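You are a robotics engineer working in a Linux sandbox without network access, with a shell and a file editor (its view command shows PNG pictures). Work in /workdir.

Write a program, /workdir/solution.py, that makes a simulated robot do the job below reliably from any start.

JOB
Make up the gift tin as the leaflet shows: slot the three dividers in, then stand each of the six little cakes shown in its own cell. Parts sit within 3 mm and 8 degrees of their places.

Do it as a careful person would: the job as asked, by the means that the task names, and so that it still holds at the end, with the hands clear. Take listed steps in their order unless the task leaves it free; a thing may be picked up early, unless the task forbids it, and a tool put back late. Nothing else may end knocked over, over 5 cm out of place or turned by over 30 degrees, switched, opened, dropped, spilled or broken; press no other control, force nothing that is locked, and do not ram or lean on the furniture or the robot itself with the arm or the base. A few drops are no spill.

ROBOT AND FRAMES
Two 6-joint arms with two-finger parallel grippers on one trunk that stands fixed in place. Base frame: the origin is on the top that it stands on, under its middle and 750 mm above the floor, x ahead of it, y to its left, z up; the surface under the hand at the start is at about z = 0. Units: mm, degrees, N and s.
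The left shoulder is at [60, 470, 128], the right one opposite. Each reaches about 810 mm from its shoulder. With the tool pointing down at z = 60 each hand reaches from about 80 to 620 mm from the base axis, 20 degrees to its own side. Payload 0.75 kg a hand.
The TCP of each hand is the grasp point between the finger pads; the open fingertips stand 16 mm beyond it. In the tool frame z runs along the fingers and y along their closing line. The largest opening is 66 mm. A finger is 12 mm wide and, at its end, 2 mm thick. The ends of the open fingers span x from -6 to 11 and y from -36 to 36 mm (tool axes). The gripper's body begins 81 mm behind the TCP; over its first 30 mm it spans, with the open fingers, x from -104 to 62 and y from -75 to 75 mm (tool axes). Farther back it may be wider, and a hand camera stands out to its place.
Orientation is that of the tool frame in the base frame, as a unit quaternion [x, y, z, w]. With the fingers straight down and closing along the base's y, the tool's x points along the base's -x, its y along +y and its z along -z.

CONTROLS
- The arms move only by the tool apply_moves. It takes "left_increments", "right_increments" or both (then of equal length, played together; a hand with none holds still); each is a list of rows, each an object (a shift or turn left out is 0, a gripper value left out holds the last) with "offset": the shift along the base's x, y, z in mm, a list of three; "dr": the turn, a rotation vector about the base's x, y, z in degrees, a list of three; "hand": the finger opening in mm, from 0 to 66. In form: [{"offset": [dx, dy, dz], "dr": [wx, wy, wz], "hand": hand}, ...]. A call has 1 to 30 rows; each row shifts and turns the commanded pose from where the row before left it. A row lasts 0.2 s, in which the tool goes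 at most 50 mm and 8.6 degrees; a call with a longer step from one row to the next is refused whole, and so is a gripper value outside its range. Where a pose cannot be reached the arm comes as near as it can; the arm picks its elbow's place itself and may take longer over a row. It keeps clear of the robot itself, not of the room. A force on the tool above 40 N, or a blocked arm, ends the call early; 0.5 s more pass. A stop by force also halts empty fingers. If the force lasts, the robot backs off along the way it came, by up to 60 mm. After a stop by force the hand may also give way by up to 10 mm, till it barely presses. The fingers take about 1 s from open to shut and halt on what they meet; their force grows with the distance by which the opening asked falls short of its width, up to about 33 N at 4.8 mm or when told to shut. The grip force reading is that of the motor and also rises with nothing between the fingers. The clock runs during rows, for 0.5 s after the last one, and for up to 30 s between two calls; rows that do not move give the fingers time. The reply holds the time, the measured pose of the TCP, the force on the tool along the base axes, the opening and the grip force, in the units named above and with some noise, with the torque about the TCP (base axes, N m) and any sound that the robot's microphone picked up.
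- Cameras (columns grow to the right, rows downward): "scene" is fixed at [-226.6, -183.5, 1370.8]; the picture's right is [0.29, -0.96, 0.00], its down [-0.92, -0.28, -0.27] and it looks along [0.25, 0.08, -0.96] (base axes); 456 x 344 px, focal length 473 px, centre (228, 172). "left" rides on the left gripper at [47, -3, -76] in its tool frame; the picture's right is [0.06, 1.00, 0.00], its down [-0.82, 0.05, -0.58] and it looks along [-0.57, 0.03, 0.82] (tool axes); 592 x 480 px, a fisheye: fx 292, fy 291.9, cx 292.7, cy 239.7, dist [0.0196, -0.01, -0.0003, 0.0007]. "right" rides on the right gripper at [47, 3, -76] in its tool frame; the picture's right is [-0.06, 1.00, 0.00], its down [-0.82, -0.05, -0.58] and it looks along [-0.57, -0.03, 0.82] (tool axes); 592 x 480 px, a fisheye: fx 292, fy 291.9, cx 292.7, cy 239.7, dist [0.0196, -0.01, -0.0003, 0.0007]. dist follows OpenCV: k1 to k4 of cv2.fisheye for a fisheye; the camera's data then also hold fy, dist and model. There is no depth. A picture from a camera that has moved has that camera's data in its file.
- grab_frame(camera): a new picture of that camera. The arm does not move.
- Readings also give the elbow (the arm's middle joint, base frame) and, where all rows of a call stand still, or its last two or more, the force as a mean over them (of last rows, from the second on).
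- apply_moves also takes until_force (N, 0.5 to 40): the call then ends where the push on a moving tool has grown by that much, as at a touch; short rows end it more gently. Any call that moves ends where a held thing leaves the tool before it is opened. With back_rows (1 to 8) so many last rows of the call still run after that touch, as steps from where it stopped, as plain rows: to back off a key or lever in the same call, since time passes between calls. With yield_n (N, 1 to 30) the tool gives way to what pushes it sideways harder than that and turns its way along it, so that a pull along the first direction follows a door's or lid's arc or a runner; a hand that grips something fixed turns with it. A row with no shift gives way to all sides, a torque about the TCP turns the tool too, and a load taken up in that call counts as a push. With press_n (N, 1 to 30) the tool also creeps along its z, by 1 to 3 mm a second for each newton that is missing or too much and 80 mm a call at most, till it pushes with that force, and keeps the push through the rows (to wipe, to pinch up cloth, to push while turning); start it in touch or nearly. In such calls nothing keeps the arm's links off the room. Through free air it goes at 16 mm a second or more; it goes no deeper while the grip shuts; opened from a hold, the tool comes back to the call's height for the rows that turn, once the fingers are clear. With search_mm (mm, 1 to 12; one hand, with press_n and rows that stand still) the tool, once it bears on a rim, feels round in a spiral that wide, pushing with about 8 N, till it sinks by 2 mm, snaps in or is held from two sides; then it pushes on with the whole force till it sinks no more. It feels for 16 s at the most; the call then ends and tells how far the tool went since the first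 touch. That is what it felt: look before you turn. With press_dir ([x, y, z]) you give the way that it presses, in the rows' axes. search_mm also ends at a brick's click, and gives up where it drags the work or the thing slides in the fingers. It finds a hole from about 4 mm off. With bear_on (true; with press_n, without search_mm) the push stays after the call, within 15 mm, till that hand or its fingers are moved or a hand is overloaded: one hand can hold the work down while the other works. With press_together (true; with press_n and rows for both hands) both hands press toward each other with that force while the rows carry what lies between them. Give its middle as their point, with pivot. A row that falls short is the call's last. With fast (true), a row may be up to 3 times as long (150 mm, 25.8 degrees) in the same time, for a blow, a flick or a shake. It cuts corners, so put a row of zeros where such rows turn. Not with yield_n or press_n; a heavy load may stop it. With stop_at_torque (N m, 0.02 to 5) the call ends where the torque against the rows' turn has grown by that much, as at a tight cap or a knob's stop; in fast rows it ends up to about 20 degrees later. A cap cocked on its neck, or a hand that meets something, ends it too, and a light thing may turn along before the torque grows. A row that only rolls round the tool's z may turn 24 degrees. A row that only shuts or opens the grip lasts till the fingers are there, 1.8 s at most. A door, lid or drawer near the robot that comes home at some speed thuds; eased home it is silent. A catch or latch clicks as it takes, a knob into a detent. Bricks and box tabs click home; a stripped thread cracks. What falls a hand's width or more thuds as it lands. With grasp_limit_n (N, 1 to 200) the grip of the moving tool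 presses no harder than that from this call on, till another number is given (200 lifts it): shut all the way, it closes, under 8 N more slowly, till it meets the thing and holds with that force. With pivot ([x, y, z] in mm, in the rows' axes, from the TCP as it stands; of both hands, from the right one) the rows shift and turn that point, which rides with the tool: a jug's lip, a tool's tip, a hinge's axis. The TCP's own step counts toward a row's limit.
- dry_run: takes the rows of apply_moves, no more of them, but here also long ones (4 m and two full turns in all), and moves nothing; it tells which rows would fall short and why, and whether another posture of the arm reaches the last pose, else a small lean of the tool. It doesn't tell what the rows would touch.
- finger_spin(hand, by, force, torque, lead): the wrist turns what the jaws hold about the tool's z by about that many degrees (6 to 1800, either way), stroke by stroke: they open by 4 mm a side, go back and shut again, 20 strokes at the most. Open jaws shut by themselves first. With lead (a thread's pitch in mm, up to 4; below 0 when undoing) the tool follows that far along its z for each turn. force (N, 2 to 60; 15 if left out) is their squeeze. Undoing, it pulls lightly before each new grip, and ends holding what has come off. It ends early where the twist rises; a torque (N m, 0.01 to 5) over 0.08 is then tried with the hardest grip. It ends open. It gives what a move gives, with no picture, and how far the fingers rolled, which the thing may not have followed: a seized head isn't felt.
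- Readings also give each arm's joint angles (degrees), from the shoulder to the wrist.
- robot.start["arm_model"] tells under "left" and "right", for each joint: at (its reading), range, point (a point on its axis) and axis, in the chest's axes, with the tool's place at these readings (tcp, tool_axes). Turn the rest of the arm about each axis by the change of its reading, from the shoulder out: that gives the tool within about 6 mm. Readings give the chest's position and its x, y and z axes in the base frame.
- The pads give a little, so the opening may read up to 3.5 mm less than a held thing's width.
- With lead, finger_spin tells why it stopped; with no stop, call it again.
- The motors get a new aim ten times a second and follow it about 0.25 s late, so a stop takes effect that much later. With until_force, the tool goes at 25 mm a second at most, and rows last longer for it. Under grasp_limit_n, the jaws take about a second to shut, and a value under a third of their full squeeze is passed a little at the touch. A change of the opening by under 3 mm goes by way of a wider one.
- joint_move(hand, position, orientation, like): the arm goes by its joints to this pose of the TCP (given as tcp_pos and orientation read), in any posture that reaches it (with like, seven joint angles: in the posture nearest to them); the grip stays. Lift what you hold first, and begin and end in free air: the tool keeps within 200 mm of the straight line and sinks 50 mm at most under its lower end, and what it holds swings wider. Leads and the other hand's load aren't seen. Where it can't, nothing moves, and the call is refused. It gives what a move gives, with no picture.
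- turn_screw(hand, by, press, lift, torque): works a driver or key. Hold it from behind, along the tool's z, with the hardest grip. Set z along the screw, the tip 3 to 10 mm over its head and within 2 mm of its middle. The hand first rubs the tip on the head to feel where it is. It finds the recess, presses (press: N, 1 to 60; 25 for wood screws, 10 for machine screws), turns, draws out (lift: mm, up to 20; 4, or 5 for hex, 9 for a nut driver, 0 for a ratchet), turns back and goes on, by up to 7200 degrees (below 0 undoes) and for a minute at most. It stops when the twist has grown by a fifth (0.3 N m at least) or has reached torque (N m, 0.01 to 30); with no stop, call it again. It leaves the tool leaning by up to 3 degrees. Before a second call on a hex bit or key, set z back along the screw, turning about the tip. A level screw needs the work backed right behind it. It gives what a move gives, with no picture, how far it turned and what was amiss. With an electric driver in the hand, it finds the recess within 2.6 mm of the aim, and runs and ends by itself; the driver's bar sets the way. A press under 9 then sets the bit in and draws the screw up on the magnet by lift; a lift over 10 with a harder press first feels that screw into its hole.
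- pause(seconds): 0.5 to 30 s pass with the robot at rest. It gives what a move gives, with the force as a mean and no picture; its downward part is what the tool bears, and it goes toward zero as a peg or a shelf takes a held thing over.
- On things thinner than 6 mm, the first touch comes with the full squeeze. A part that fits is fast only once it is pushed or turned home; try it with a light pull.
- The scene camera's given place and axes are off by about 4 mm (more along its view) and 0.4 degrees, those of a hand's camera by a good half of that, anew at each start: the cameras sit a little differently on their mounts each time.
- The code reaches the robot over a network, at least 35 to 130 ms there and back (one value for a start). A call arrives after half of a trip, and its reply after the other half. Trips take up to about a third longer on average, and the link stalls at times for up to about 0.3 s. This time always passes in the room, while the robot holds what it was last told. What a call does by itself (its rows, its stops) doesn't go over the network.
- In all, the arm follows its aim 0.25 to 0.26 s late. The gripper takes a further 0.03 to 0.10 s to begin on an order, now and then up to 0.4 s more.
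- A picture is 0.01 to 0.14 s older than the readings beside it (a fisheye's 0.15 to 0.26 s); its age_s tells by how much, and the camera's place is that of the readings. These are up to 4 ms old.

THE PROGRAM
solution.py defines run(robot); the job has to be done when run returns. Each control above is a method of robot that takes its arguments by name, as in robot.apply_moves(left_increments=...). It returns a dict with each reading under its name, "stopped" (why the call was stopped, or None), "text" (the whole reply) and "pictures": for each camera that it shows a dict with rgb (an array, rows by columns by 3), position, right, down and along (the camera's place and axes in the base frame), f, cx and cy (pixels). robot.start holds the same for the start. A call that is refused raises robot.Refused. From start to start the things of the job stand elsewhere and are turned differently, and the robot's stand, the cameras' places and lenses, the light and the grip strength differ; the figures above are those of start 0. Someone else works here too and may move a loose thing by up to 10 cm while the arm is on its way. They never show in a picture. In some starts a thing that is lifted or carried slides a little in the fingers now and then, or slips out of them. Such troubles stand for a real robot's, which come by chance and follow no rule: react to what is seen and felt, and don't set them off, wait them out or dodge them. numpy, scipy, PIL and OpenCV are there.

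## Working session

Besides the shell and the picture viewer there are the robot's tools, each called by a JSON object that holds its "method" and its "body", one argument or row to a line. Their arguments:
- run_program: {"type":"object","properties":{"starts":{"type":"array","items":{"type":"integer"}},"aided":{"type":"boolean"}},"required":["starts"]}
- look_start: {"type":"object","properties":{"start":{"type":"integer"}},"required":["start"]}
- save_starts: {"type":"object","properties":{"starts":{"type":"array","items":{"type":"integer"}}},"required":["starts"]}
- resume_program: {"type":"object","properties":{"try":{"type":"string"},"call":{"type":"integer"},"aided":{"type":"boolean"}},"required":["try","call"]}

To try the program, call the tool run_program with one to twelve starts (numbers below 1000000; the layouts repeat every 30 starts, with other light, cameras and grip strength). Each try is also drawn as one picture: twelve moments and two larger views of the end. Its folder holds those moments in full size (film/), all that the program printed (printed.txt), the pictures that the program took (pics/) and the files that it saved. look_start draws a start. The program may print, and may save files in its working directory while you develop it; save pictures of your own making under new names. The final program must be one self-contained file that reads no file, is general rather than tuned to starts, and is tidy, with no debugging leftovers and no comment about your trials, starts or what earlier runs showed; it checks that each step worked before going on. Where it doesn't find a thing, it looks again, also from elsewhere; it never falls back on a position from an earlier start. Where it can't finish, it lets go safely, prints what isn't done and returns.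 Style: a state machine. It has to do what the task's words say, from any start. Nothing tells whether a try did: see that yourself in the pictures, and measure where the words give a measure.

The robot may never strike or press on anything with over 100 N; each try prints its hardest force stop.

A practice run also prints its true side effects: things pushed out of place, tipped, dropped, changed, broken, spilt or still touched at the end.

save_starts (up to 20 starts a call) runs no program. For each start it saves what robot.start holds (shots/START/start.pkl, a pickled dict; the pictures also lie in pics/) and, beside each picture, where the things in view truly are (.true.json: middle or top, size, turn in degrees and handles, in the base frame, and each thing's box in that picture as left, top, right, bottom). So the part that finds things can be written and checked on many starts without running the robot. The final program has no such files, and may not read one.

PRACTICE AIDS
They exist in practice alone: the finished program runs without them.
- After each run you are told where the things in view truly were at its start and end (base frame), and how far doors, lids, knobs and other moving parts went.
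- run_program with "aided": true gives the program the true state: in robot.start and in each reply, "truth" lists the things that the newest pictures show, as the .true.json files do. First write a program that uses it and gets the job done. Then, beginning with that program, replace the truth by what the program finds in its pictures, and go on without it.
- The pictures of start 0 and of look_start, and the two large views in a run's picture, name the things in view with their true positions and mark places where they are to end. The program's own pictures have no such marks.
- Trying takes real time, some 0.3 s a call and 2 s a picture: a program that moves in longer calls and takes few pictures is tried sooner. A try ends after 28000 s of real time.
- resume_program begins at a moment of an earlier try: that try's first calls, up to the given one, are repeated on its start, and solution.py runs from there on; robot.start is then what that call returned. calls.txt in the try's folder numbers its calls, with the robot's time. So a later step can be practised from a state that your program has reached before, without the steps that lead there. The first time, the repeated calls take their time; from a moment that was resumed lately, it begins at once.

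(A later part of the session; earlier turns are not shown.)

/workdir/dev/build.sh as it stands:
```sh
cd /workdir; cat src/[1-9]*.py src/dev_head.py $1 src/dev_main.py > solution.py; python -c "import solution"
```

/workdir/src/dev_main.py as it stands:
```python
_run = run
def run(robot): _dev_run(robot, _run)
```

View /workdir/pics/m.png

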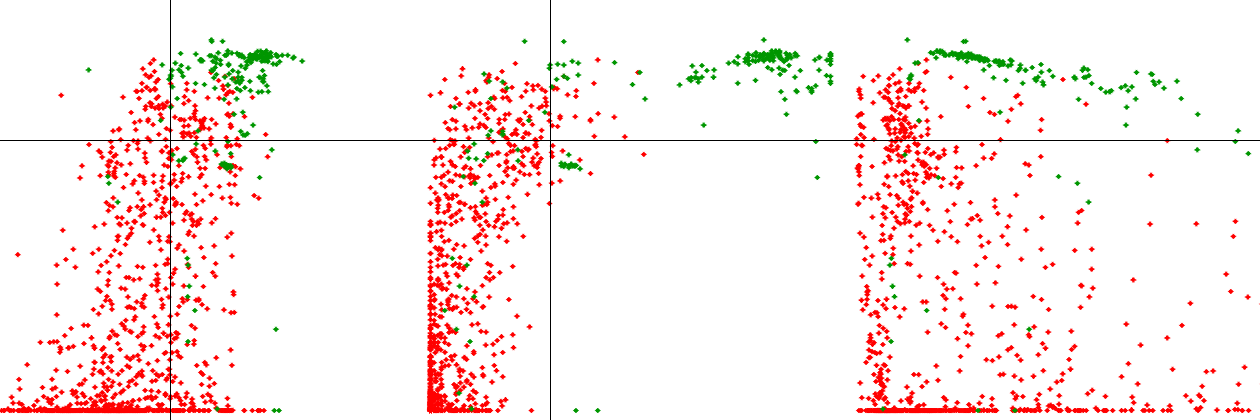

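```bash
cd /workdir && sh dev/build.sh && wc -l src/*.py && cat src/45_parts.py
```

```text
   169 src/10_geometry.py
   303 src/20_vision.py
   336 src/30_arm.py
    87 src/40_things.py
   314 src/45_parts.py
   190 src/50_scene.py
   210 src/60_moves.py
   395 src/70_job.py
    19 src/dev_fault.py
    73 src/dev_head.py
     2 src/dev_main.py
     8 src/dev_recheck.py
    34 src/exp1.py
    12 src/exp2.py
    29 src/exp3.py
    31 src/exp4.py
    32 src/exp5.py
  2244 total
# ---------------------------------------------------------------- the parts

# The fingers come with one of the gapes beyond the part's width, shut with a force in N, and let go by a gape again.
# They are sure to have the part if they stay farther apart than felt. A part is set anew unless its misfit is
# under good_fit, or in the final check under fair_fit.
Handling = namedtuple("Handling", "gapes force felt release good_fit fair_fit")


class Part:
    """A loose thing with its pose, None while unknown, and its place in the tin, None if it stays out."""

    def __init__(self, name, body, points, width):
        self.name, self.body, self.points, self.width = name, body, points, width
        self.pose = self.place = None
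        self.placed = self.handled = False
        self.spins = (0, 180)  # turns about its z after which it looks the same
        self.landmarks = points  # a picture shows the part if it shows most of these

    @property
    def solid(self):
        return self.body.carried_by(self.pose)


class Divider(Part):
    """Its x runs along it and its z up."""

    handling = Handling(gapes=(26, 14), force=200, felt=0.5, release=12, good_fit=2.6, fair_fit=5)

    def __init__(self, name, length, place):
        body = Solid(Pose(), np.array([length / 2, 1.1, 13]))
        super().__init__(name, body, body.skin(14), 2)
        self.length, self.place = length, place
        self.landmarks = np.linspace((6 - length / 2, 0, 13), (length / 2 - 6, 0, 13), 12)

    def outline(self, eye):
        edges = []
        for one, two in itertools.combinations([X, Y, Z, -X, -Y, -Z], 2):
            middle, along = (one + two) * self.body.half, np.cross(one, two) * (self.body.half - 0.8)
            if one @ two == 0 and ((eye - middle) @ one) * ((eye - middle) @ two) < 0:
                line = middle - along, middle + along, one + two
                edges.append(straight_edges([line], gold_edge, 3 if along[0] else 1.2, gap=2))
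        return edges

    def guesses(self, view):
        gold = cv2.morphologyEx((is_card(view.smooth) * view.usable > 0.5).astype(np.uint8), cv2.MORPH_CLOSE, disc(5))
        for contour in cv2.findContours(gold, cv2.RETR_EXTERNAL, cv2.CHAIN_APPROX_NONE)[0]:
            flat = view.at_height(contour[:, 0], 27)[:, :2].astype(np.float32)
            middle, sides, yaw = cv2.minAreaRect(flat)
            whole = view.shows(contour + ring(3, 0, 8)[:, :2]).all()
            if whole and abs(max(sides) - self.length) < 22 and min(sides) < 40:
                yield Pose((*middle, BOARD_TOP + 13), turn(Z * (yaw + 90 * (sides[0] < sides[1]))))

    def fit(self, views, start, screens, prior, reaches):
        match = match_edges([view.sighting(self.outline, start.moved, screens) for view in views], prior, reaches)
        trace('  divider', match.x, match.found, match.sought)
        return match.share / 0.45, start.moved(match.x)

    def find(self, views, start, screens, supports):
        return self.fit(views, start, screens, spread(6, 6, 1.5, 1, 1, 4), (16, 10, 6, 4, 3))

    def track(self, views, start, screens, supports):
        return self.fit(views, start, screens, spread(2, 3, 0.4, 0.3, 0.3, 1.5), (14, 8, 4, 3))

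    def track_held(self, views, start, screens, rise):
        return self.fit(views, start, screens, spread(3, 0.4, 2.5 * rise, 0.5, 3, 0.6), (14, 8, 4, 3))

    def misfit(self, goal):
        """The farthest that an end is from its place."""
        ends = goal.to_local(self.pose.to_world(np.outer((-0.5, 0.5), X * self.length)))
        return np.linalg.norm((np.abs(ends) - X * self.length / 2) * (1, 1, 0.75), axis=1).max()

    def grips(self):
        """Tool poses in the divider's frame, each with its awkwardness."""
        return [(abs(along) / 40 + abs(lean) / 15, pointing_down((along, 0, 3), yaw, lean) @ Pose(-TIP))
                for along in (0, -22, 22, -32, 32, -55, 55) for yaw in (0, 180) for lean in (0, -10, 10, -20, 20)
                if abs(along) < self.length / 3]


def lathe(profile):
    return np.vstack([ring(radius, height - CAKE_MIDDLE) for radius, height in profile])


def cap(radius, centre, lowest):
    return [(radius * math.cos(angle), centre + radius * math.sin(angle)) for angle in np.radians(range(lowest, 91, 13))]


def zigzag():
    """The piping on a fondant, in pixels of half a millimetre."""
    along = np.linspace(-10.3, 10.3, 300)
    curve = np.c_[-8.5 * np.sin(along * np.pi / 4.55), along]
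    spots = lattice(np.arange(-9, 9.1, 0.5), np.arange(-10.5, 10.6, 0.5))
    return np.exp(-np.square(spots[:, :, None] - curve).sum(-1).min(-1) / 1.5).astype(np.float32)


CAKE_MIDDLE = 16.0  # a cake's origin, over its bottom
CUP = lathe([(13.5, 0), (17, 11.5)])
BALL = lathe(cap(16, 19.2, -27))
DOME = lathe([(15.7, 11.5)] + cap(15.75, 16.3, -1))
MACARON = lathe([(16.3, 11.5), (16.3, 27), (14.5, 30), (11, 31.5)])
FONDANT = np.vstack([lathe([(8, 11.5), (8, 28.5), (6, 30.7)])[::2] + (x, y, 0) for x in (-6, 6) for y in (-6, 6)])
ZIGZAG = zigzag()
GLARE = np.float32([38, 43, 44])

# Colours are (log red/green, log blue/green): as printed on the leaflet, and as iced, with its leeway.
Flavour = namedtuple("Flavour", "shape printed colour leeway brightness")
FLAVOURS = {
    "pink fondant": Flavour(FONDANT, (0.26, 0.1), (0.29, 0.12), (0.2, 0.16), (55, 400)),
    "lemon fondant": Flavour(FONDANT, (0.05, -0.69), (0.07, -1.15), (0.2, 0.52), (45, 400)),
    "chocolate truffle": Flavour(BALL, (0.21, -0.1), (0.36, -0.22), (0.125, 0.16), (20, 125)),
    "coconut ball": Flavour(BALL, (-0.06, -0.08), (-0.07, -0.03), (0.08, 0.06), (80, 400)),
    "green macaron": Flavour(MACARON, (-0.32, -0.66), (-0.32, -0.62), (0.17, 0.3), (45, 400)),
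    "purple macaron": Flavour(MACARON, (0.2, 0.45), (0.23, 0.56), (0.2, 0.26), (45, 400)),
    "raspberry dome": Flavour(DOME, (0.86, 0.07), (1.15, 0.05), (0.62, 0.55), (35, 400)),
    "apricot dome": Flavour(DOME, (0.42, -0.7), (0.46, -0.9), (0.24, 0.46), (45, 400)),
}


class Crop:
    """The part of a view around a place, resampled in mm on a plane that faces the camera."""

    GRID = lattice(*2 * [np.linspace(-30, 30, 51)], [0])[:, :, 0]
    DIRECTIONS = ring(1, 0)[:, :2]
    REACHES = (DIRECTIONS @ GRID[..., :2].reshape(-1, 2).T).astype(np.float32)

    def __init__(self, view, place, screens):
        self.frame = facing(place, view.camera.p - place)
        self.distance = math.dist(view.camera.p, place)
        grid = self.frame.to_world(self.GRID)
        self.rgb = cv2.GaussianBlur(view.sample(view.project(grid)), (0, 0), 0.6)
        self.open = view.sees(grid, screens)
        self.cluttered = hidden(screens, view.camera.p, 2 * grid - view.camera.p)

    def silhouette(self, points, softness):
        """How much of each spot the convex hull of the points covers."""
        local = self.frame.to_local(points)
        flat = local[:, :2] / (1 - local[:, 2:] / self.distance)
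        beyond = (self.REACHES - (flat @ self.DIRECTIONS.T).max(0)[:, None].astype(np.float32)).max(0)
        return ramp(beyond, softness, -softness).reshape(self.open.shape)


class Cake(Part):
    """Its z runs from the paper cup to the top; a fondant's piped strokes run along its x."""

    handling = Handling(gapes=(18, 10, 5), force=4, felt=18, release=5, good_fit=1.8, fair_fit=2.1)
    LEANS = (0, -15, 15, -30, 25, 35, -45, -55)
    HELD_AT = TIP - Z * 4.5

    def __init__(self, name):
        self.flavour = FLAVOURS[name]
        shape = self.flavour.shape
        self.square = shape is FONDANT
        self.glossy = self.square or shape is DOME
        self.pale = math.hypot(*self.flavour.colour) < 0.1  # in the shade it looks like the tin's lining
        super().__init__(name, Solid(Pose(), (17, 17, 16), True), np.vstack([CUP, shape]), 30 if self.square else 34)
        if not self.square:
            self.spins = range(0, 360, 15)

    def coloured(self, rgb):
        r, b, v = chroma(rgb)
        (red, blue), (red_leeway, blue_leeway), (dimmest, brightest) = self.flavour[2:]
        off = np.hypot((r - red) / red_leeway, (b - blue) / blue_leeway)
        return ramp(off, 1.25, 0.85) * ramp(v, 0.8 * dimmest, dimmest) * ramp(v, 1.15 * brightest, brightest)

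    def guesses(self, view):
        """A cake that has been handled may have fallen on its head, and show nothing but its cup."""
        likely = np.maximum(self.coloured(view.smooth), self.handled and is_brown(view.smooth))
        blobs = cv2.morphologyEx((likely * view.usable > 0.5).astype(np.uint8), cv2.MORPH_OPEN, disc(3))
        _, _, stats, centres = cv2.connectedComponentsWithStats(cv2.morphologyEx(blobs, cv2.MORPH_CLOSE, disc(7)))
        for pixels, place in zip(stats[1:, cv2.CC_STAT_AREA], view.at_height(centres[1:], 25)):
            if 100 < pixels * (math.dist(place, view.camera.p) / view.focal[0]) ** 2 < 1400:
                yield Pose(place)

    def evidence(self, crop):
        """Where the crop shows this cake's icing and where icing or a paper cup, and how much that counts."""
        icing = self.coloured(crop.rgb)
        if self.flavour.shape is MACARON:  # with the filling between its shells
            icing = cv2.morphologyEx(icing, cv2.MORPH_CLOSE, disc(9))
        brightness = crop.rgb.max(-1)
        shaded = crop.cluttered * self.pale * ramp(brightness / (icing * brightness + 1).max(), 0.7, 0.6)
        icing = ndimage.grey_opening(icing * (1 - shaded), 3)
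        whole = ndimage.grey_opening(np.maximum(icing, np.where(crop.cluttered, is_brown(crop.rgb), is_cup(crop.rgb))), 2)
        decoration = disc(3 if self.flavour.shape is BALL else 7)
        icing, whole = (cv2.morphologyEx(layer, cv2.MORPH_CLOSE, decoration) for layer in (icing, whole))
        murky = np.maximum(crop.cluttered * ramp(brightness, 45, 25), 0.55 * shaded * is_lining(crop.rgb))
        if self.square:  # its flat top may mirror the lamp
            murky = np.maximum(murky, self.coloured(np.maximum(crop.rgb - GLARE, 0)) * ramp(brightness, 100, 120))
        plain = np.clip(whole + is_board(crop.rgb) + is_wood(crop.rgb) + crop.cluttered, 0.3, 1)
        weight = crop.open * plain * (1 - murky * (1 - whole))
        return (icing, whole), (weight, weight * (1.2 - 0.4 * whole * ~crop.cluttered))  # other things are dark too

    def draw(self, crop, pose, softness):
        """The evidence that the cake would give in this pose."""
        icing, cup = (crop.silhouette(pose.to_world(points), softness) for points in (self.flavour.shape, CUP))
        from_above = crop.frame.R[:, 2] @ pose.R[:, 2] > 0
        return np.array([icing if from_above else icing * (1 - cup), np.minimum(icing + cup, 1)])

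    def fit(self, crops, start, supports, free=False):
        """Shift a pose, and if free also turn it, till the cake looks as the crops show it and rests on something."""
        seen, weights = np.swapaxes([self.evidence(crop) for crop in crops], 0, 1)
        steps = np.eye(6)[[True, True, True, free, free, self.square]]
        feet = self.points if free or start.tilt > 1 else -CAKE_MIDDLE * Z[None]

        def misses(x, softness):
            pose = start.moved(x @ steps)
            miss = (np.array([self.draw(crop, pose, softness) for crop in crops]) - seen) * weights
            return np.r_[miss.ravel(), x / 12, 5 * clearance(supports, pose.to_world(feet)) if supports else x / 2]

        x = np.zeros(len(steps))
        for softness in (5, 4, 4, 3, 3, 2, 2, 1.5, 1.5):
            miss = misses(x, softness)
            slopes = np.array([misses(x + step, softness) - miss for step in np.eye(len(x)) / 10]) * 10
            x -= np.linalg.solve(slopes @ slopes.T, slopes @ miss)
        pose = start.moved(x @ steps)
        drawn = np.array([self.draw(crop, pose, 1.5) * crop.open for crop in crops])
        iced, whole = (drawn * seen).sum((0, 2, 3)) / (drawn.sum((0, 2, 3)) + 10)
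        agreement = 1 - np.square(misses(x, 1.5)).sum() / (drawn.sum() + 1)
        return agreement * min(max(2 * iced, 3 * whole * self.handled), 1) / 0.7, pose

    def icing_edge(self, inside, outside):
        """Glossy icing loses its colour at the rim, but still stands out against the cup."""
        darker = brighter(outside, inside)
        return np.maximum(self.coloured(inside) * np.maximum(1 - self.coloured(outside), darker),
                          darker * is_cup(outside) * self.glossy)

    def outline(self, eye):
        points = self.flavour.shape
        local = facing(eye, -eye).to_local(points)
        hull = points[cv2.convexHull(np.float32(local[:, :2] / local[:, 2:]), returnPoints=False)[:, 0]]
        return [straight_edges(zip(hull, np.roll(hull, 1, 0), hull), self.icing_edge, 1)]

    def fit_outline(self, views, start, screens, rise, reaches):
        """Fit the rim of the icing. The cake may be off in height by about rise, and squeezed out of shape."""
        def place(x):
            return start.shifted(x[:3]).spun(x[3])

        def squeezed(x):
            return place(x) @ Pose(R=np.diag(1 + np.r_[x[4:], 0] / 100))

        prior = spread(2, 2, rise, 3, 5, 5) if self.square else spread(2, 2, rise, 0.01, 3, 3)
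        match = match_edges([view.sighting(self.outline, squeezed, screens) for view in views], prior, reaches)
        trace('  outline', match.x, match.found, match.sought)
        return match.share / 0.3, place(match.x)

    def sharpened(self, views, pose, expected, screens):
        """Improve an upright pose by the rim of the icing, which is also sought where the cake was expected."""
        if pose.tilt > 1:
            return pose
        pose = self.turned_to_piping(views, pose) if self.square else pose
        starts = pose, Pose((*expected.p[:2], pose.p[2]), pose.R)
        return max((1.4, pose), *(self.fit_outline(views, start, screens, 0.2, (7, 4, 3)) for start in starts), key=first)[1]

    def find(self, views, start, screens, supports):
        crops = [Crop(view, start.p, screens) for view in views]
        quality, pose = max((self.fit(crops, Pose(start.p).spun(yaw), supports) for yaw in (0, 45)[:1 + self.square]), key=first)
        quality += 0.08 if self.placed else 0.043  # in doubt it stands upright
        fits = [(quality, self.sharpened(views, pose, start, screens))]
        if quality < 1.4:
            tipped = [turn(Z * yaw) @ turn(Y * 95) for yaw in range(0, 360, 60)]
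            tipped += [start.R] * int(start.tilt > 5) + [turn(Y * 180)] * self.handled
            fits += [self.fit(crops, guess, supports, free=True) for guess in [pose] + [Pose(start.p, R) for R in tipped]]
        trace('  cake', self.name, len(views), *(f'{0.7 * q:.3f}/{p.tilt:.0f}' for q, p in fits))
        quality, pose = max(fits, key=first)
        return quality, facing(pose.p, pose.R[:, 2]) if pose.tilt > 60 else pose

    def track(self, views, start, screens, supports):
        quality, pose = self.fit([Crop(view, start.p, screens) for view in views], start, supports)
        sight = start.p - views[0].camera.p
        if angle_between(sight, -Z) > 56:  # a low view tells little of the distance
            across = unit(np.cross(sight, Z))
            return quality / 0.8, start.shifted(across * (across @ (pose.p - start.p)))
        return quality, self.sharpened(views, Pose(pose.p, start.R), start, screens)

    def track_held(self, views, start, screens, rise):
        return self.fit_outline(views, start, screens, rise, (16, 8, 4, 3))

    def turned_to_piping(self, views, pose):
        top = lattice(*2 * [np.arange(-15, 15.1, 0.5)], [14.5])[:, :, 0]

        def likeness(yaw):
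            faces = (view.sample(view.project(pose.spun(yaw).to_world(top)))[..., 1] for view in views)
            return sum(np.abs(cv2.matchTemplate(face, ZIGZAG, cv2.TM_CCOEFF_NORMED)).max() ** 2 for face in faces)

        rough = max(range(-90, 90, 6), key=likeness)
        return pose.spun(max(range(rough - 4, rough + 5), key=likeness))

    def misfit(self, goal):
        """The distance from its place, or the like for a turn: 8 degrees count as 3 mm."""
        off = goal.inverse() @ self.pose
        twist = wrap(heading(off.R[:, 0]), 180) * self.square
        return max(np.linalg.norm(off.p), math.hypot(twist, off.tilt) * 3 / 8)

    def grips(self):
        """Tool poses in the cake's frame, each with its awkwardness.

        The fingers close on opposite sides, or on top and bottom. A soft fondant is best held by its paper cup.
        """
        tipped = self.pose.tilt > 5
        ahead = heading(self.pose.R[:, 2 if tipped else 0])
        for yaw, lean in itertools.product(range(0, 360, 15), self.LEANS):
            grip = self.pose.inverse() @ pointing_down(self.pose.p, ahead + yaw, lean) @ Pose(-self.HELD_AT)
            x, y, endwise = np.abs(grip.R[:, 1])
            skew = np.degrees(np.arccos(min(max(endwise, max(x, y) if self.square else math.hypot(x, y)), 1)))
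            heights = ((0, -3.5), (20, 2)) if self.square and endwise < 0.5 else ((0, 0),)
            if skew < (20 if self.square else 35):
                for cost, height in heights:
                    yield cost + abs(lean) / 25 + skew / 5 + endwise, grip.shifted(Z * height)

    def pinches(self):
        """Grips on the top alone. They need less room, and are good enough to drag the cake."""
        for cost, grip in self.grips():
            if (self.pose @ grip).tilt > 175 and cost < 20:
                yield from ((cost + rise, grip @ Pose(-Z * rise)) for rise in range(4, 22, 2))
```

```bash
cd /workdir && cat src/70_job.py
```

```text
# ---------------------------------------------------------------- the job

class State(Enum):
    PREPARE = auto()
    SURVEY = auto()
    READ_LEAFLET = auto()
    NEXT_PART = auto()
    FIND = auto()
    CHECK_FIT = auto()
    CHOOSE_GRIP = auto()
    PICK = auto()
    DRAG = auto()
    CARRY = auto()
    SLOT_IN = auto()
    SET_DOWN = auto()
    RELEASE = auto()
    FINAL_CHECK = auto()
    RECOVER = auto()
    FIND_TIN = auto()
    GIVE_UP = auto()
    FINISH = auto()
    DONE = auto()


def from_slant(angle):
    """Rates the direction to a camera by how far it is from so many degrees off the vertical."""
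    return lambda back: abs(angle_between(back, Z) - angle) / 10


def from_direction(direction):
    return lambda back: angle_between(back, np.array(direction, float)) / 15


class Job:
    """The state machine. Each state is the method of its name and returns the next state."""

    PATIENCE = 14  # tries and troubles with one part

    def __init__(self, robot):
        self.robot = robot
        self.scene = Scene(robot)
        self.planner = Planner(self.scene)
        self.order = list(self.scene.dividers)
        self.part = self.plan = None
        self.efforts = Counter()
        self.checked = False

    def run(self):
        state = State.PREPARE
        while state is not State.DONE:
            trace('STATE', state.name, self.part and self.part.name)
            try:
                state = getattr(self, state.name.lower())()
            except (Trouble, self.robot.Refused) as trouble:
                print(f"{state.name.lower()}: {trouble}")
                trace('TROUBLE', trouble)
                state = self.after(state, trouble)
        undone = [part.name for part in self.order if not part.placed] + ["the cakes"] * (len(self.order) == 3)
        print("Not done: " + ", ".join(undone) if undone else "The gift tin is made up.")

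    def after(self, state, trouble):
        self.efforts[self.part] += getattr(trouble, "weight", 1)
        if state in (State.PICK, State.CARRY):
            self.planner.failed_grips.append(self.plan.source @ self.plan.grip)
        if state in (State.GIVE_UP, State.FINISH):
            return State.FINISH if state is State.GIVE_UP else State.DONE
        if self.efforts[self.part] > self.PATIENCE:
            return State.GIVE_UP
        if self.part is None:
            return State.PREPARE
        return State.FIND_TIN if isinstance(trouble, TinMoved) else State.RECOVER

    # ---- getting to know the table

    def prepare(self):
        for arm in self.scene.arms:
            arm.line(arm.home, 40)
            if not arm.find_mount(arm.photograph()):
                raise Trouble(f"the {arm.side} camera does not see its fingers")
            arm.mask_gripper(arm.last_view)
        return State.SURVEY

    def survey(self):
        scene = self.scene
        overview = scene.overview()
        if not (scene.find_board(overview) and scene.find_tin(overview)):
            raise Trouble("the board and the tin are not in sight")
        trace('BOARD', scene.board)
        views = []
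        for arm in scene.arms:
            side = np.sign(arm.home.p[1])
            self.planner.travel(arm, pointing_down(scene.board.to_world((0, side * 200, 200)), -side * 70, 15))
            views += scene.look(arm)
            arm.gain = views[-1].gain
            self.planner.travel(arm, pointing_down(scene.board.to_world((0, side * 120, 190)), -side * 80))
            views += scene.look(arm)
            if self.planner.aim(arm, ring(STAND_RADIUS + 10, 20, 12), 280, from_direction((1, side, 1.5))):
                views += scene.look(arm)
            self.planner.park(arm)
        scene.find_stand(views)
        scene.locate_loose(views)
        return State.READ_LEAFLET

    def read_leaflet(self):
        scene, views = self.scene, []
        for y in (40, -100, 180):
            foot = scene.board.to_world(np.linspace((170, y - 260, 0), (170, y + 260, 0), 15))
            views += self.look_at(foot, 260, from_direction((-1, 0, 1)))
            scene.find_leaflet(views)
            if scene.leaflet:
                panel = (scene.leaflet @ PANEL).to_world([cell.p * (1, 1, 0) for cell in CELLS])
                views += self.look_at(panel, 200, from_direction((-1, 0, 0.7)))
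                cakes = scene.read_panel(views[-1])
                if cakes:
                    for cake, cell in zip(cakes, CELLS):
                        cake.place = cell
                    self.order += cakes
                    return State.NEXT_PART
        raise Trouble("the leaflet can't be read")

    def look_at(self, points, distance, dislike, but=None):
        """A picture by the nearer hand if it can get there, else by the other one, as a list."""
        for arm in self.scene.arms_by_nearness(points.mean(0)):
            self.planner.park(self.scene.other(arm))
            if self.planner.aim(arm, points, distance, dislike, but):
                return self.scene.look(arm)
        return []

    # ---- one part after the other

    def next_part(self):
        for self.part in self.order:
            if not self.part.placed:
                return State.FIND
        return State.FINISH if self.checked else State.FINAL_CHECK

    def find(self):
        """Look closely at the part; if it isn't there, search the table outward from where it was."""
        scene, part = self.scene, self.part
        last_seen = (part.pose or scene.board).p
        spots = scene.board.to_world(lattice((-300, -150, 20), range(-340, 341, 170), [20]).reshape(-1, 3))
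        spots = sorted([last_seen, *spots[spots[:, 0] > -60]], key=lambda spot: math.dist(spot, last_seen))
        in_vain = []
        while not (part.pose and self.inspect(part, in_vain)):
            if not spots:
                raise Lost(f"the {part.name} is nowhere to be seen")
            scene.locate_loose(self.look_at(spots.pop(0) + ring(110, 0, 12), 270, from_slant(10), part))
        return State.CHECK_FIT

    def inspect(self, part, in_vain):
        """Measure a part in two close pictures from different sides, a cake in its cell in one from above.

        Pictures that fail to show it are added to in_vain, and their sides are shunned from then on.
        """
        scene, views = self.scene, []

        def slant():
            if isinstance(part, Divider):
                return 45
            return 0 if scene.misfit(part) < 6 and part.pose.tilt < 1 and not in_vain else 25

        def dislike(back):
            alike = sum(ramp(angle_between(back, view.camera.p - part.pose.p), 45, 0) for view in views + in_vain)
            return 6 * alike + from_slant(slant())(back) + 3 * abs(back @ part.pose.R[:, 0]) * isinstance(part, Divider)

        for _ in range(4):
            aimed_at = part.pose.p
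            views += self.look_at(part.pose.to_world(part.body.skin(40)), 180, dislike, part)
            seen = scene.locate(part, views)
            if not part.pose:
                break
            if math.dist(part.pose.p, aimed_at) > 20:
                views.clear()
            if seen and len(views) >= (2 if slant() else 1):
                scene.locate_loose(views, but=part)
                return True
        part.pose = None
        in_vain += views[-1:]
        return False

    def check_fit(self):
        trace('MISFIT', self.part.name, self.scene.misfit(self.part), (self.scene.tin @ self.part.place).inverse() @ self.part.pose)
        handling = self.part.handling
        self.part.placed = self.scene.misfit(self.part) < (handling.fair_fit if self.checked else handling.good_fit)
        if self.part.placed:
            return State.NEXT_PART
        self.efforts[self.part] += 1
        return State.CHOOSE_GRIP if self.efforts[self.part] <= self.PATIENCE else State.GIVE_UP

    def choose_grip(self):
        scene, part = self.scene, self.part
        if isinstance(part, Divider):
            scene.clips.setdefault(part, Solid(part.pose.shifted(-Z * part.pose.p[2]), (part.length / 2, 7, 18)))
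            self.plan = self.planner.into(part, part.place)
            if not self.plan and part is scene.dividers[1]:
                self.plan = self.planner.into(part, scene.dividers[2].place)  # the other arm takes it on from there
        else:
            self.plan = (part.pose.tilt < 5 and self.planner.into(part, part.place)
                         or self.planner.aside(part) or self.planner.off_the_walls(part))
        if not self.plan:
            raise Trouble(f"there is no way to take the {part.name}")
        trace('PLAN', self.plan.arm.side, part.pose @ self.plan.grip, self.plan.opening, self.goal @ self.plan.grip, self.goal)
        return State.PICK

    @property
    def goal(self):
        return self.scene.tin @ self.plan.goal if self.plan.in_tin else self.plan.goal

    def pick(self):
        scene, part, (arm, grip, opening, source, *_) = self.scene, self.part, self.plan
        self.planner.park(scene.other(arm))
        arm.set_fingers(opening)
        self.planner.travel(arm, hovering(part.pose @ grip, HOVER + 15))
        for _ in range(3):
            arm.settle(hovering(part.pose @ grip), 1.5)
            if not scene.track(part, scene.look(arm)) or math.dist(part.pose.p, source.p) > 8:
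                raise Trouble(f"the {part.name} is no longer where it was")
            if math.dist(hovering(part.pose @ grip).p, arm.pose.p) < 3:
                break
        self.checked, part.handled = False, True
        arm.settle(part.pose @ grip, 1.2, 6)
        arm.set_fingers(0, part.handling.force)
        trace('GRIP', arm.opening, arm.readings[arm.side + '_grip_force'], (part.pose @ grip).step_from(arm.pose))
        if arm.opening > part.width + 5:
            raise Trouble(f"the fingers met something beside the {part.name}")
        offset = arm.pose.to_local(part.pose.p)
        arm.held, arm.grip = part, Pose((offset[0], grip.inverse().p[1], offset[2]), grip.R.T).inverse()
        return State.DRAG if self.plan.dragged else State.CARRY

    def drag(self):
        arm = self.plan.arm
        arm.line(self.goal.shifted(Z * 2) @ arm.grip, 2, touching=True)
        return State.RELEASE

    def holds(self, arm):
        return arm.opening > self.part.handling.felt or self.scene.measure_hold(arm)

    def check_hold(self, *arms):
        if not (self.scene.measure_hold(*arms) or self.holds(arms[0])):
            raise Trouble(f"the {self.part.name} is not in the fingers")

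    def carry(self):
        arm, part = self.plan.arm, self.part
        arm.line(arm.pose.shifted(Z * max(50 - arm.load.to_world(part.points)[:, 2].min(), 0)), 8)
        if not self.holds(arm):
            raise Trouble(f"the {part.name} did not come along")
        self.planner.travel(arm, Pose((*self.goal.p[:2], 68), self.goal.R) @ arm.grip)
        return State.SLOT_IN if isinstance(part, Divider) else State.SET_DOWN

    def watch(self, pose):
        """Have the free hand watch the held divider at this pose from the side. Returns the arms that see it."""
        arm, part = self.plan.arm, self.part
        other = self.scene.other(arm)
        part.pose = arm.load
        watching = self.planner.aim(other, pose.to_world(part.body.skin(40)), 220,
                                    lambda back: from_slant(50)(back) + 5 * (1 - abs(back @ pose.R[:, 1])), part)
        return (arm, other) if watching else (arm,)

    def align(self, arms, offset, tolerance):
        """Bring the held part to its goal, moved by offset, by sight."""
        arm = arms[0]
        for attempt in range(5):
            grip = arm.grip
            arm.settle(self.goal @ offset @ grip)
            self.check_hold(*arms)
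            trace('ALIGN', self.part.misfit(self.goal @ offset), Pose().step_from(self.part.pose.inverse() @ self.goal @ offset))
            if self.part.misfit(self.goal @ offset) < tolerance + 0.2 * attempt:
                return
            if attempt:  # half a correction, or the hand may swing to and fro
                arm.grip = grip.nudged(arm.grip.step_from(grip) / 2)
        raise Trouble(f"the {self.part.name} could not be lined up")

    def slot_in(self):
        """Dip one end into the tin, ease it against the wall there, then lower the other end and push home."""
        arm, part = self.plan.arm, self.part

        def stage(along, height, dip):
            return Pose((along, 0, height), turn(Y * math.degrees(dip / part.length)))

        def go(*where):
            arm.line(self.goal @ stage(*where) @ arm.grip, 2, touching=where[1] < 20)
            trace(' stage', *where, Pose().step_from(arm.load.inverse() @ self.goal @ stage(*where)))
            return self.goal.to_local(arm.load.p)[0]

        arms = self.watch(self.goal @ stage(0, 33, 0))
        self.check_hold(*arms)
        self.align(arms, stage(-1.5, 33, 7), 1.3)
        along = go(-1.5, 24, 7)
        for _ in range(4):
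            if along < 0.2:
                along = go(0.7, 24, 7)
        go(max(along + 0.3, 0.7), 15, 0)
        self.scene.tin_doubt += spread(1, 1, 0.5)
        self.check_hold(*arms)
        dipped = self.goal @ stage(0, min(part.pose.p[2] - self.goal.p[2], 15), 0)
        trace('DIPPED', part.misfit(dipped), Pose().step_from(part.pose.inverse() @ self.goal))
        if part.misfit(dipped) > 5:
            raise Trouble(f"the {part.name} caught on the tin")
        go(0, -2, 0)
        return State.RELEASE

    def set_down(self):
        """Lower the part till it stands; lift it a little and try again while it comes down beside its goal."""
        arm = self.plan.arm
        self.check_hold(arm)
        arm.settle(self.goal.shifted(Z * 32) @ arm.grip, 1.5)
        if self.plan.in_tin:
            self.align([arm], Pose(Z * 6), 2)
        for tolerance in (0.9, 1.1, 1.3, 1.5, 1.5):
            arm.settle(self.goal.shifted(Z * 4) @ arm.grip, 1.2)
            for depth in (1, 2, 3):
                if arm.load.p[2] > self.goal.p[2] + 0.4:
                    arm.line(self.goal.shifted(-Z * depth) @ arm.grip, 2, touching=True)
            judged = self.plan.in_tin and self.scene.measure_hold(arm, standing_at=self.goal.p[2])
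            trace('SEATED', arm.load.step_from(self.goal), self.part.misfit(self.goal))
            if not judged or self.part.misfit(self.goal) < tolerance:
                break
        return State.RELEASE

    def release(self):
        arm, part = self.plan.arm, self.part
        arm.set_fingers(part.width + part.handling.release + 12 * (not self.plan.in_tin))
        arm.held = None
        part.pose = self.goal
        self.withdraw(arm)
        return State.FIND

    def withdraw(self, arm):
        """Back an empty hand out along its fingers, and open it once it is clear."""
        if arm.pose.to_world(TIP)[2] < 55:
            back = hovering(arm.pose)
            arm.line(back.shifted(Z * max(55 - back.to_world(TIP)[2], 0)), 6)
            self.scene.tin_doubt += spread(1, 1, 0.5)
        arm.set_fingers(OPEN)

    def final_check(self):
        """Look at the whole tin from above; what seems to have moved is looked at closely once more."""
        scene = self.scene
        views = self.look_at(scene.tin.to_world([cell.p for cell in CELLS]), 260, from_slant(0))
        for part in self.order:
            part.placed = scene.locate(part, views) and scene.misfit(part) < part.handling.fair_fit
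            trace('FINAL', part.name, part.pose and scene.misfit(part))
            part.pose = part.pose or scene.tin @ part.place
        self.checked = True
        return State.NEXT_PART

    # ---- when something has gone wrong, and the end

    def recover(self):
        for arm in self.scene.arms:
            arm.send([STILL] * 3)  # fingers that have lost their load take a moment to shut
            if clearance(STAND, arm.reading.to_world(finger_skin(arm.opening))) < 12:  # the robot allows no other way
                arm.line(arm.pose.shifted(6 * (unit(arm.pose.p * (1, 1, 0)) + Z)), touching=True)
            if arm.held and not self.plan.dragged and self.holds(arm):
                return State.CARRY
            self.empty(arm)
        return State.FIND

    def empty(self, arm):
        if arm.held:
            arm.held.pose = Pose((*arm.load.p[:2], 25), arm.load.R)
        arm.held = None
        if arm.opening < OPEN - 3:
            arm.set_fingers(max(arm.opening + 4, self.part.width + self.part.handling.release))
            self.withdraw(arm)

    def find_tin(self):
        scene = self.scene
        for arm in scene.arms:
            arm.line(arm.pose.shifted(Z * max(90 - arm.pose.p[2], 0)))
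            self.planner.park(arm)
        scene.tin_doubt = spread(10, 10, 5)
        scene.find_tin(scene.overview())
        self.look_at(scene.tin.to_world(TIN_EDGES[0].points[::8]), 260, from_slant(25))
        return State.RECOVER

    def give_up(self):
        """Put a part that is still held back where it was taken."""
        if self.plan and self.plan.arm.held:
            self.plan = self.plan._replace(goal=self.plan.source, in_tin=False)
            self.carry()
            self.set_down()
            self.release()
        return State.FINISH

    def finish(self):
        for arm in self.scene.arms:
            self.empty(arm)
            if self.scene.tin:
                self.planner.park(arm)
        return State.DONE


def run(robot):
    Job(robot).run()
```

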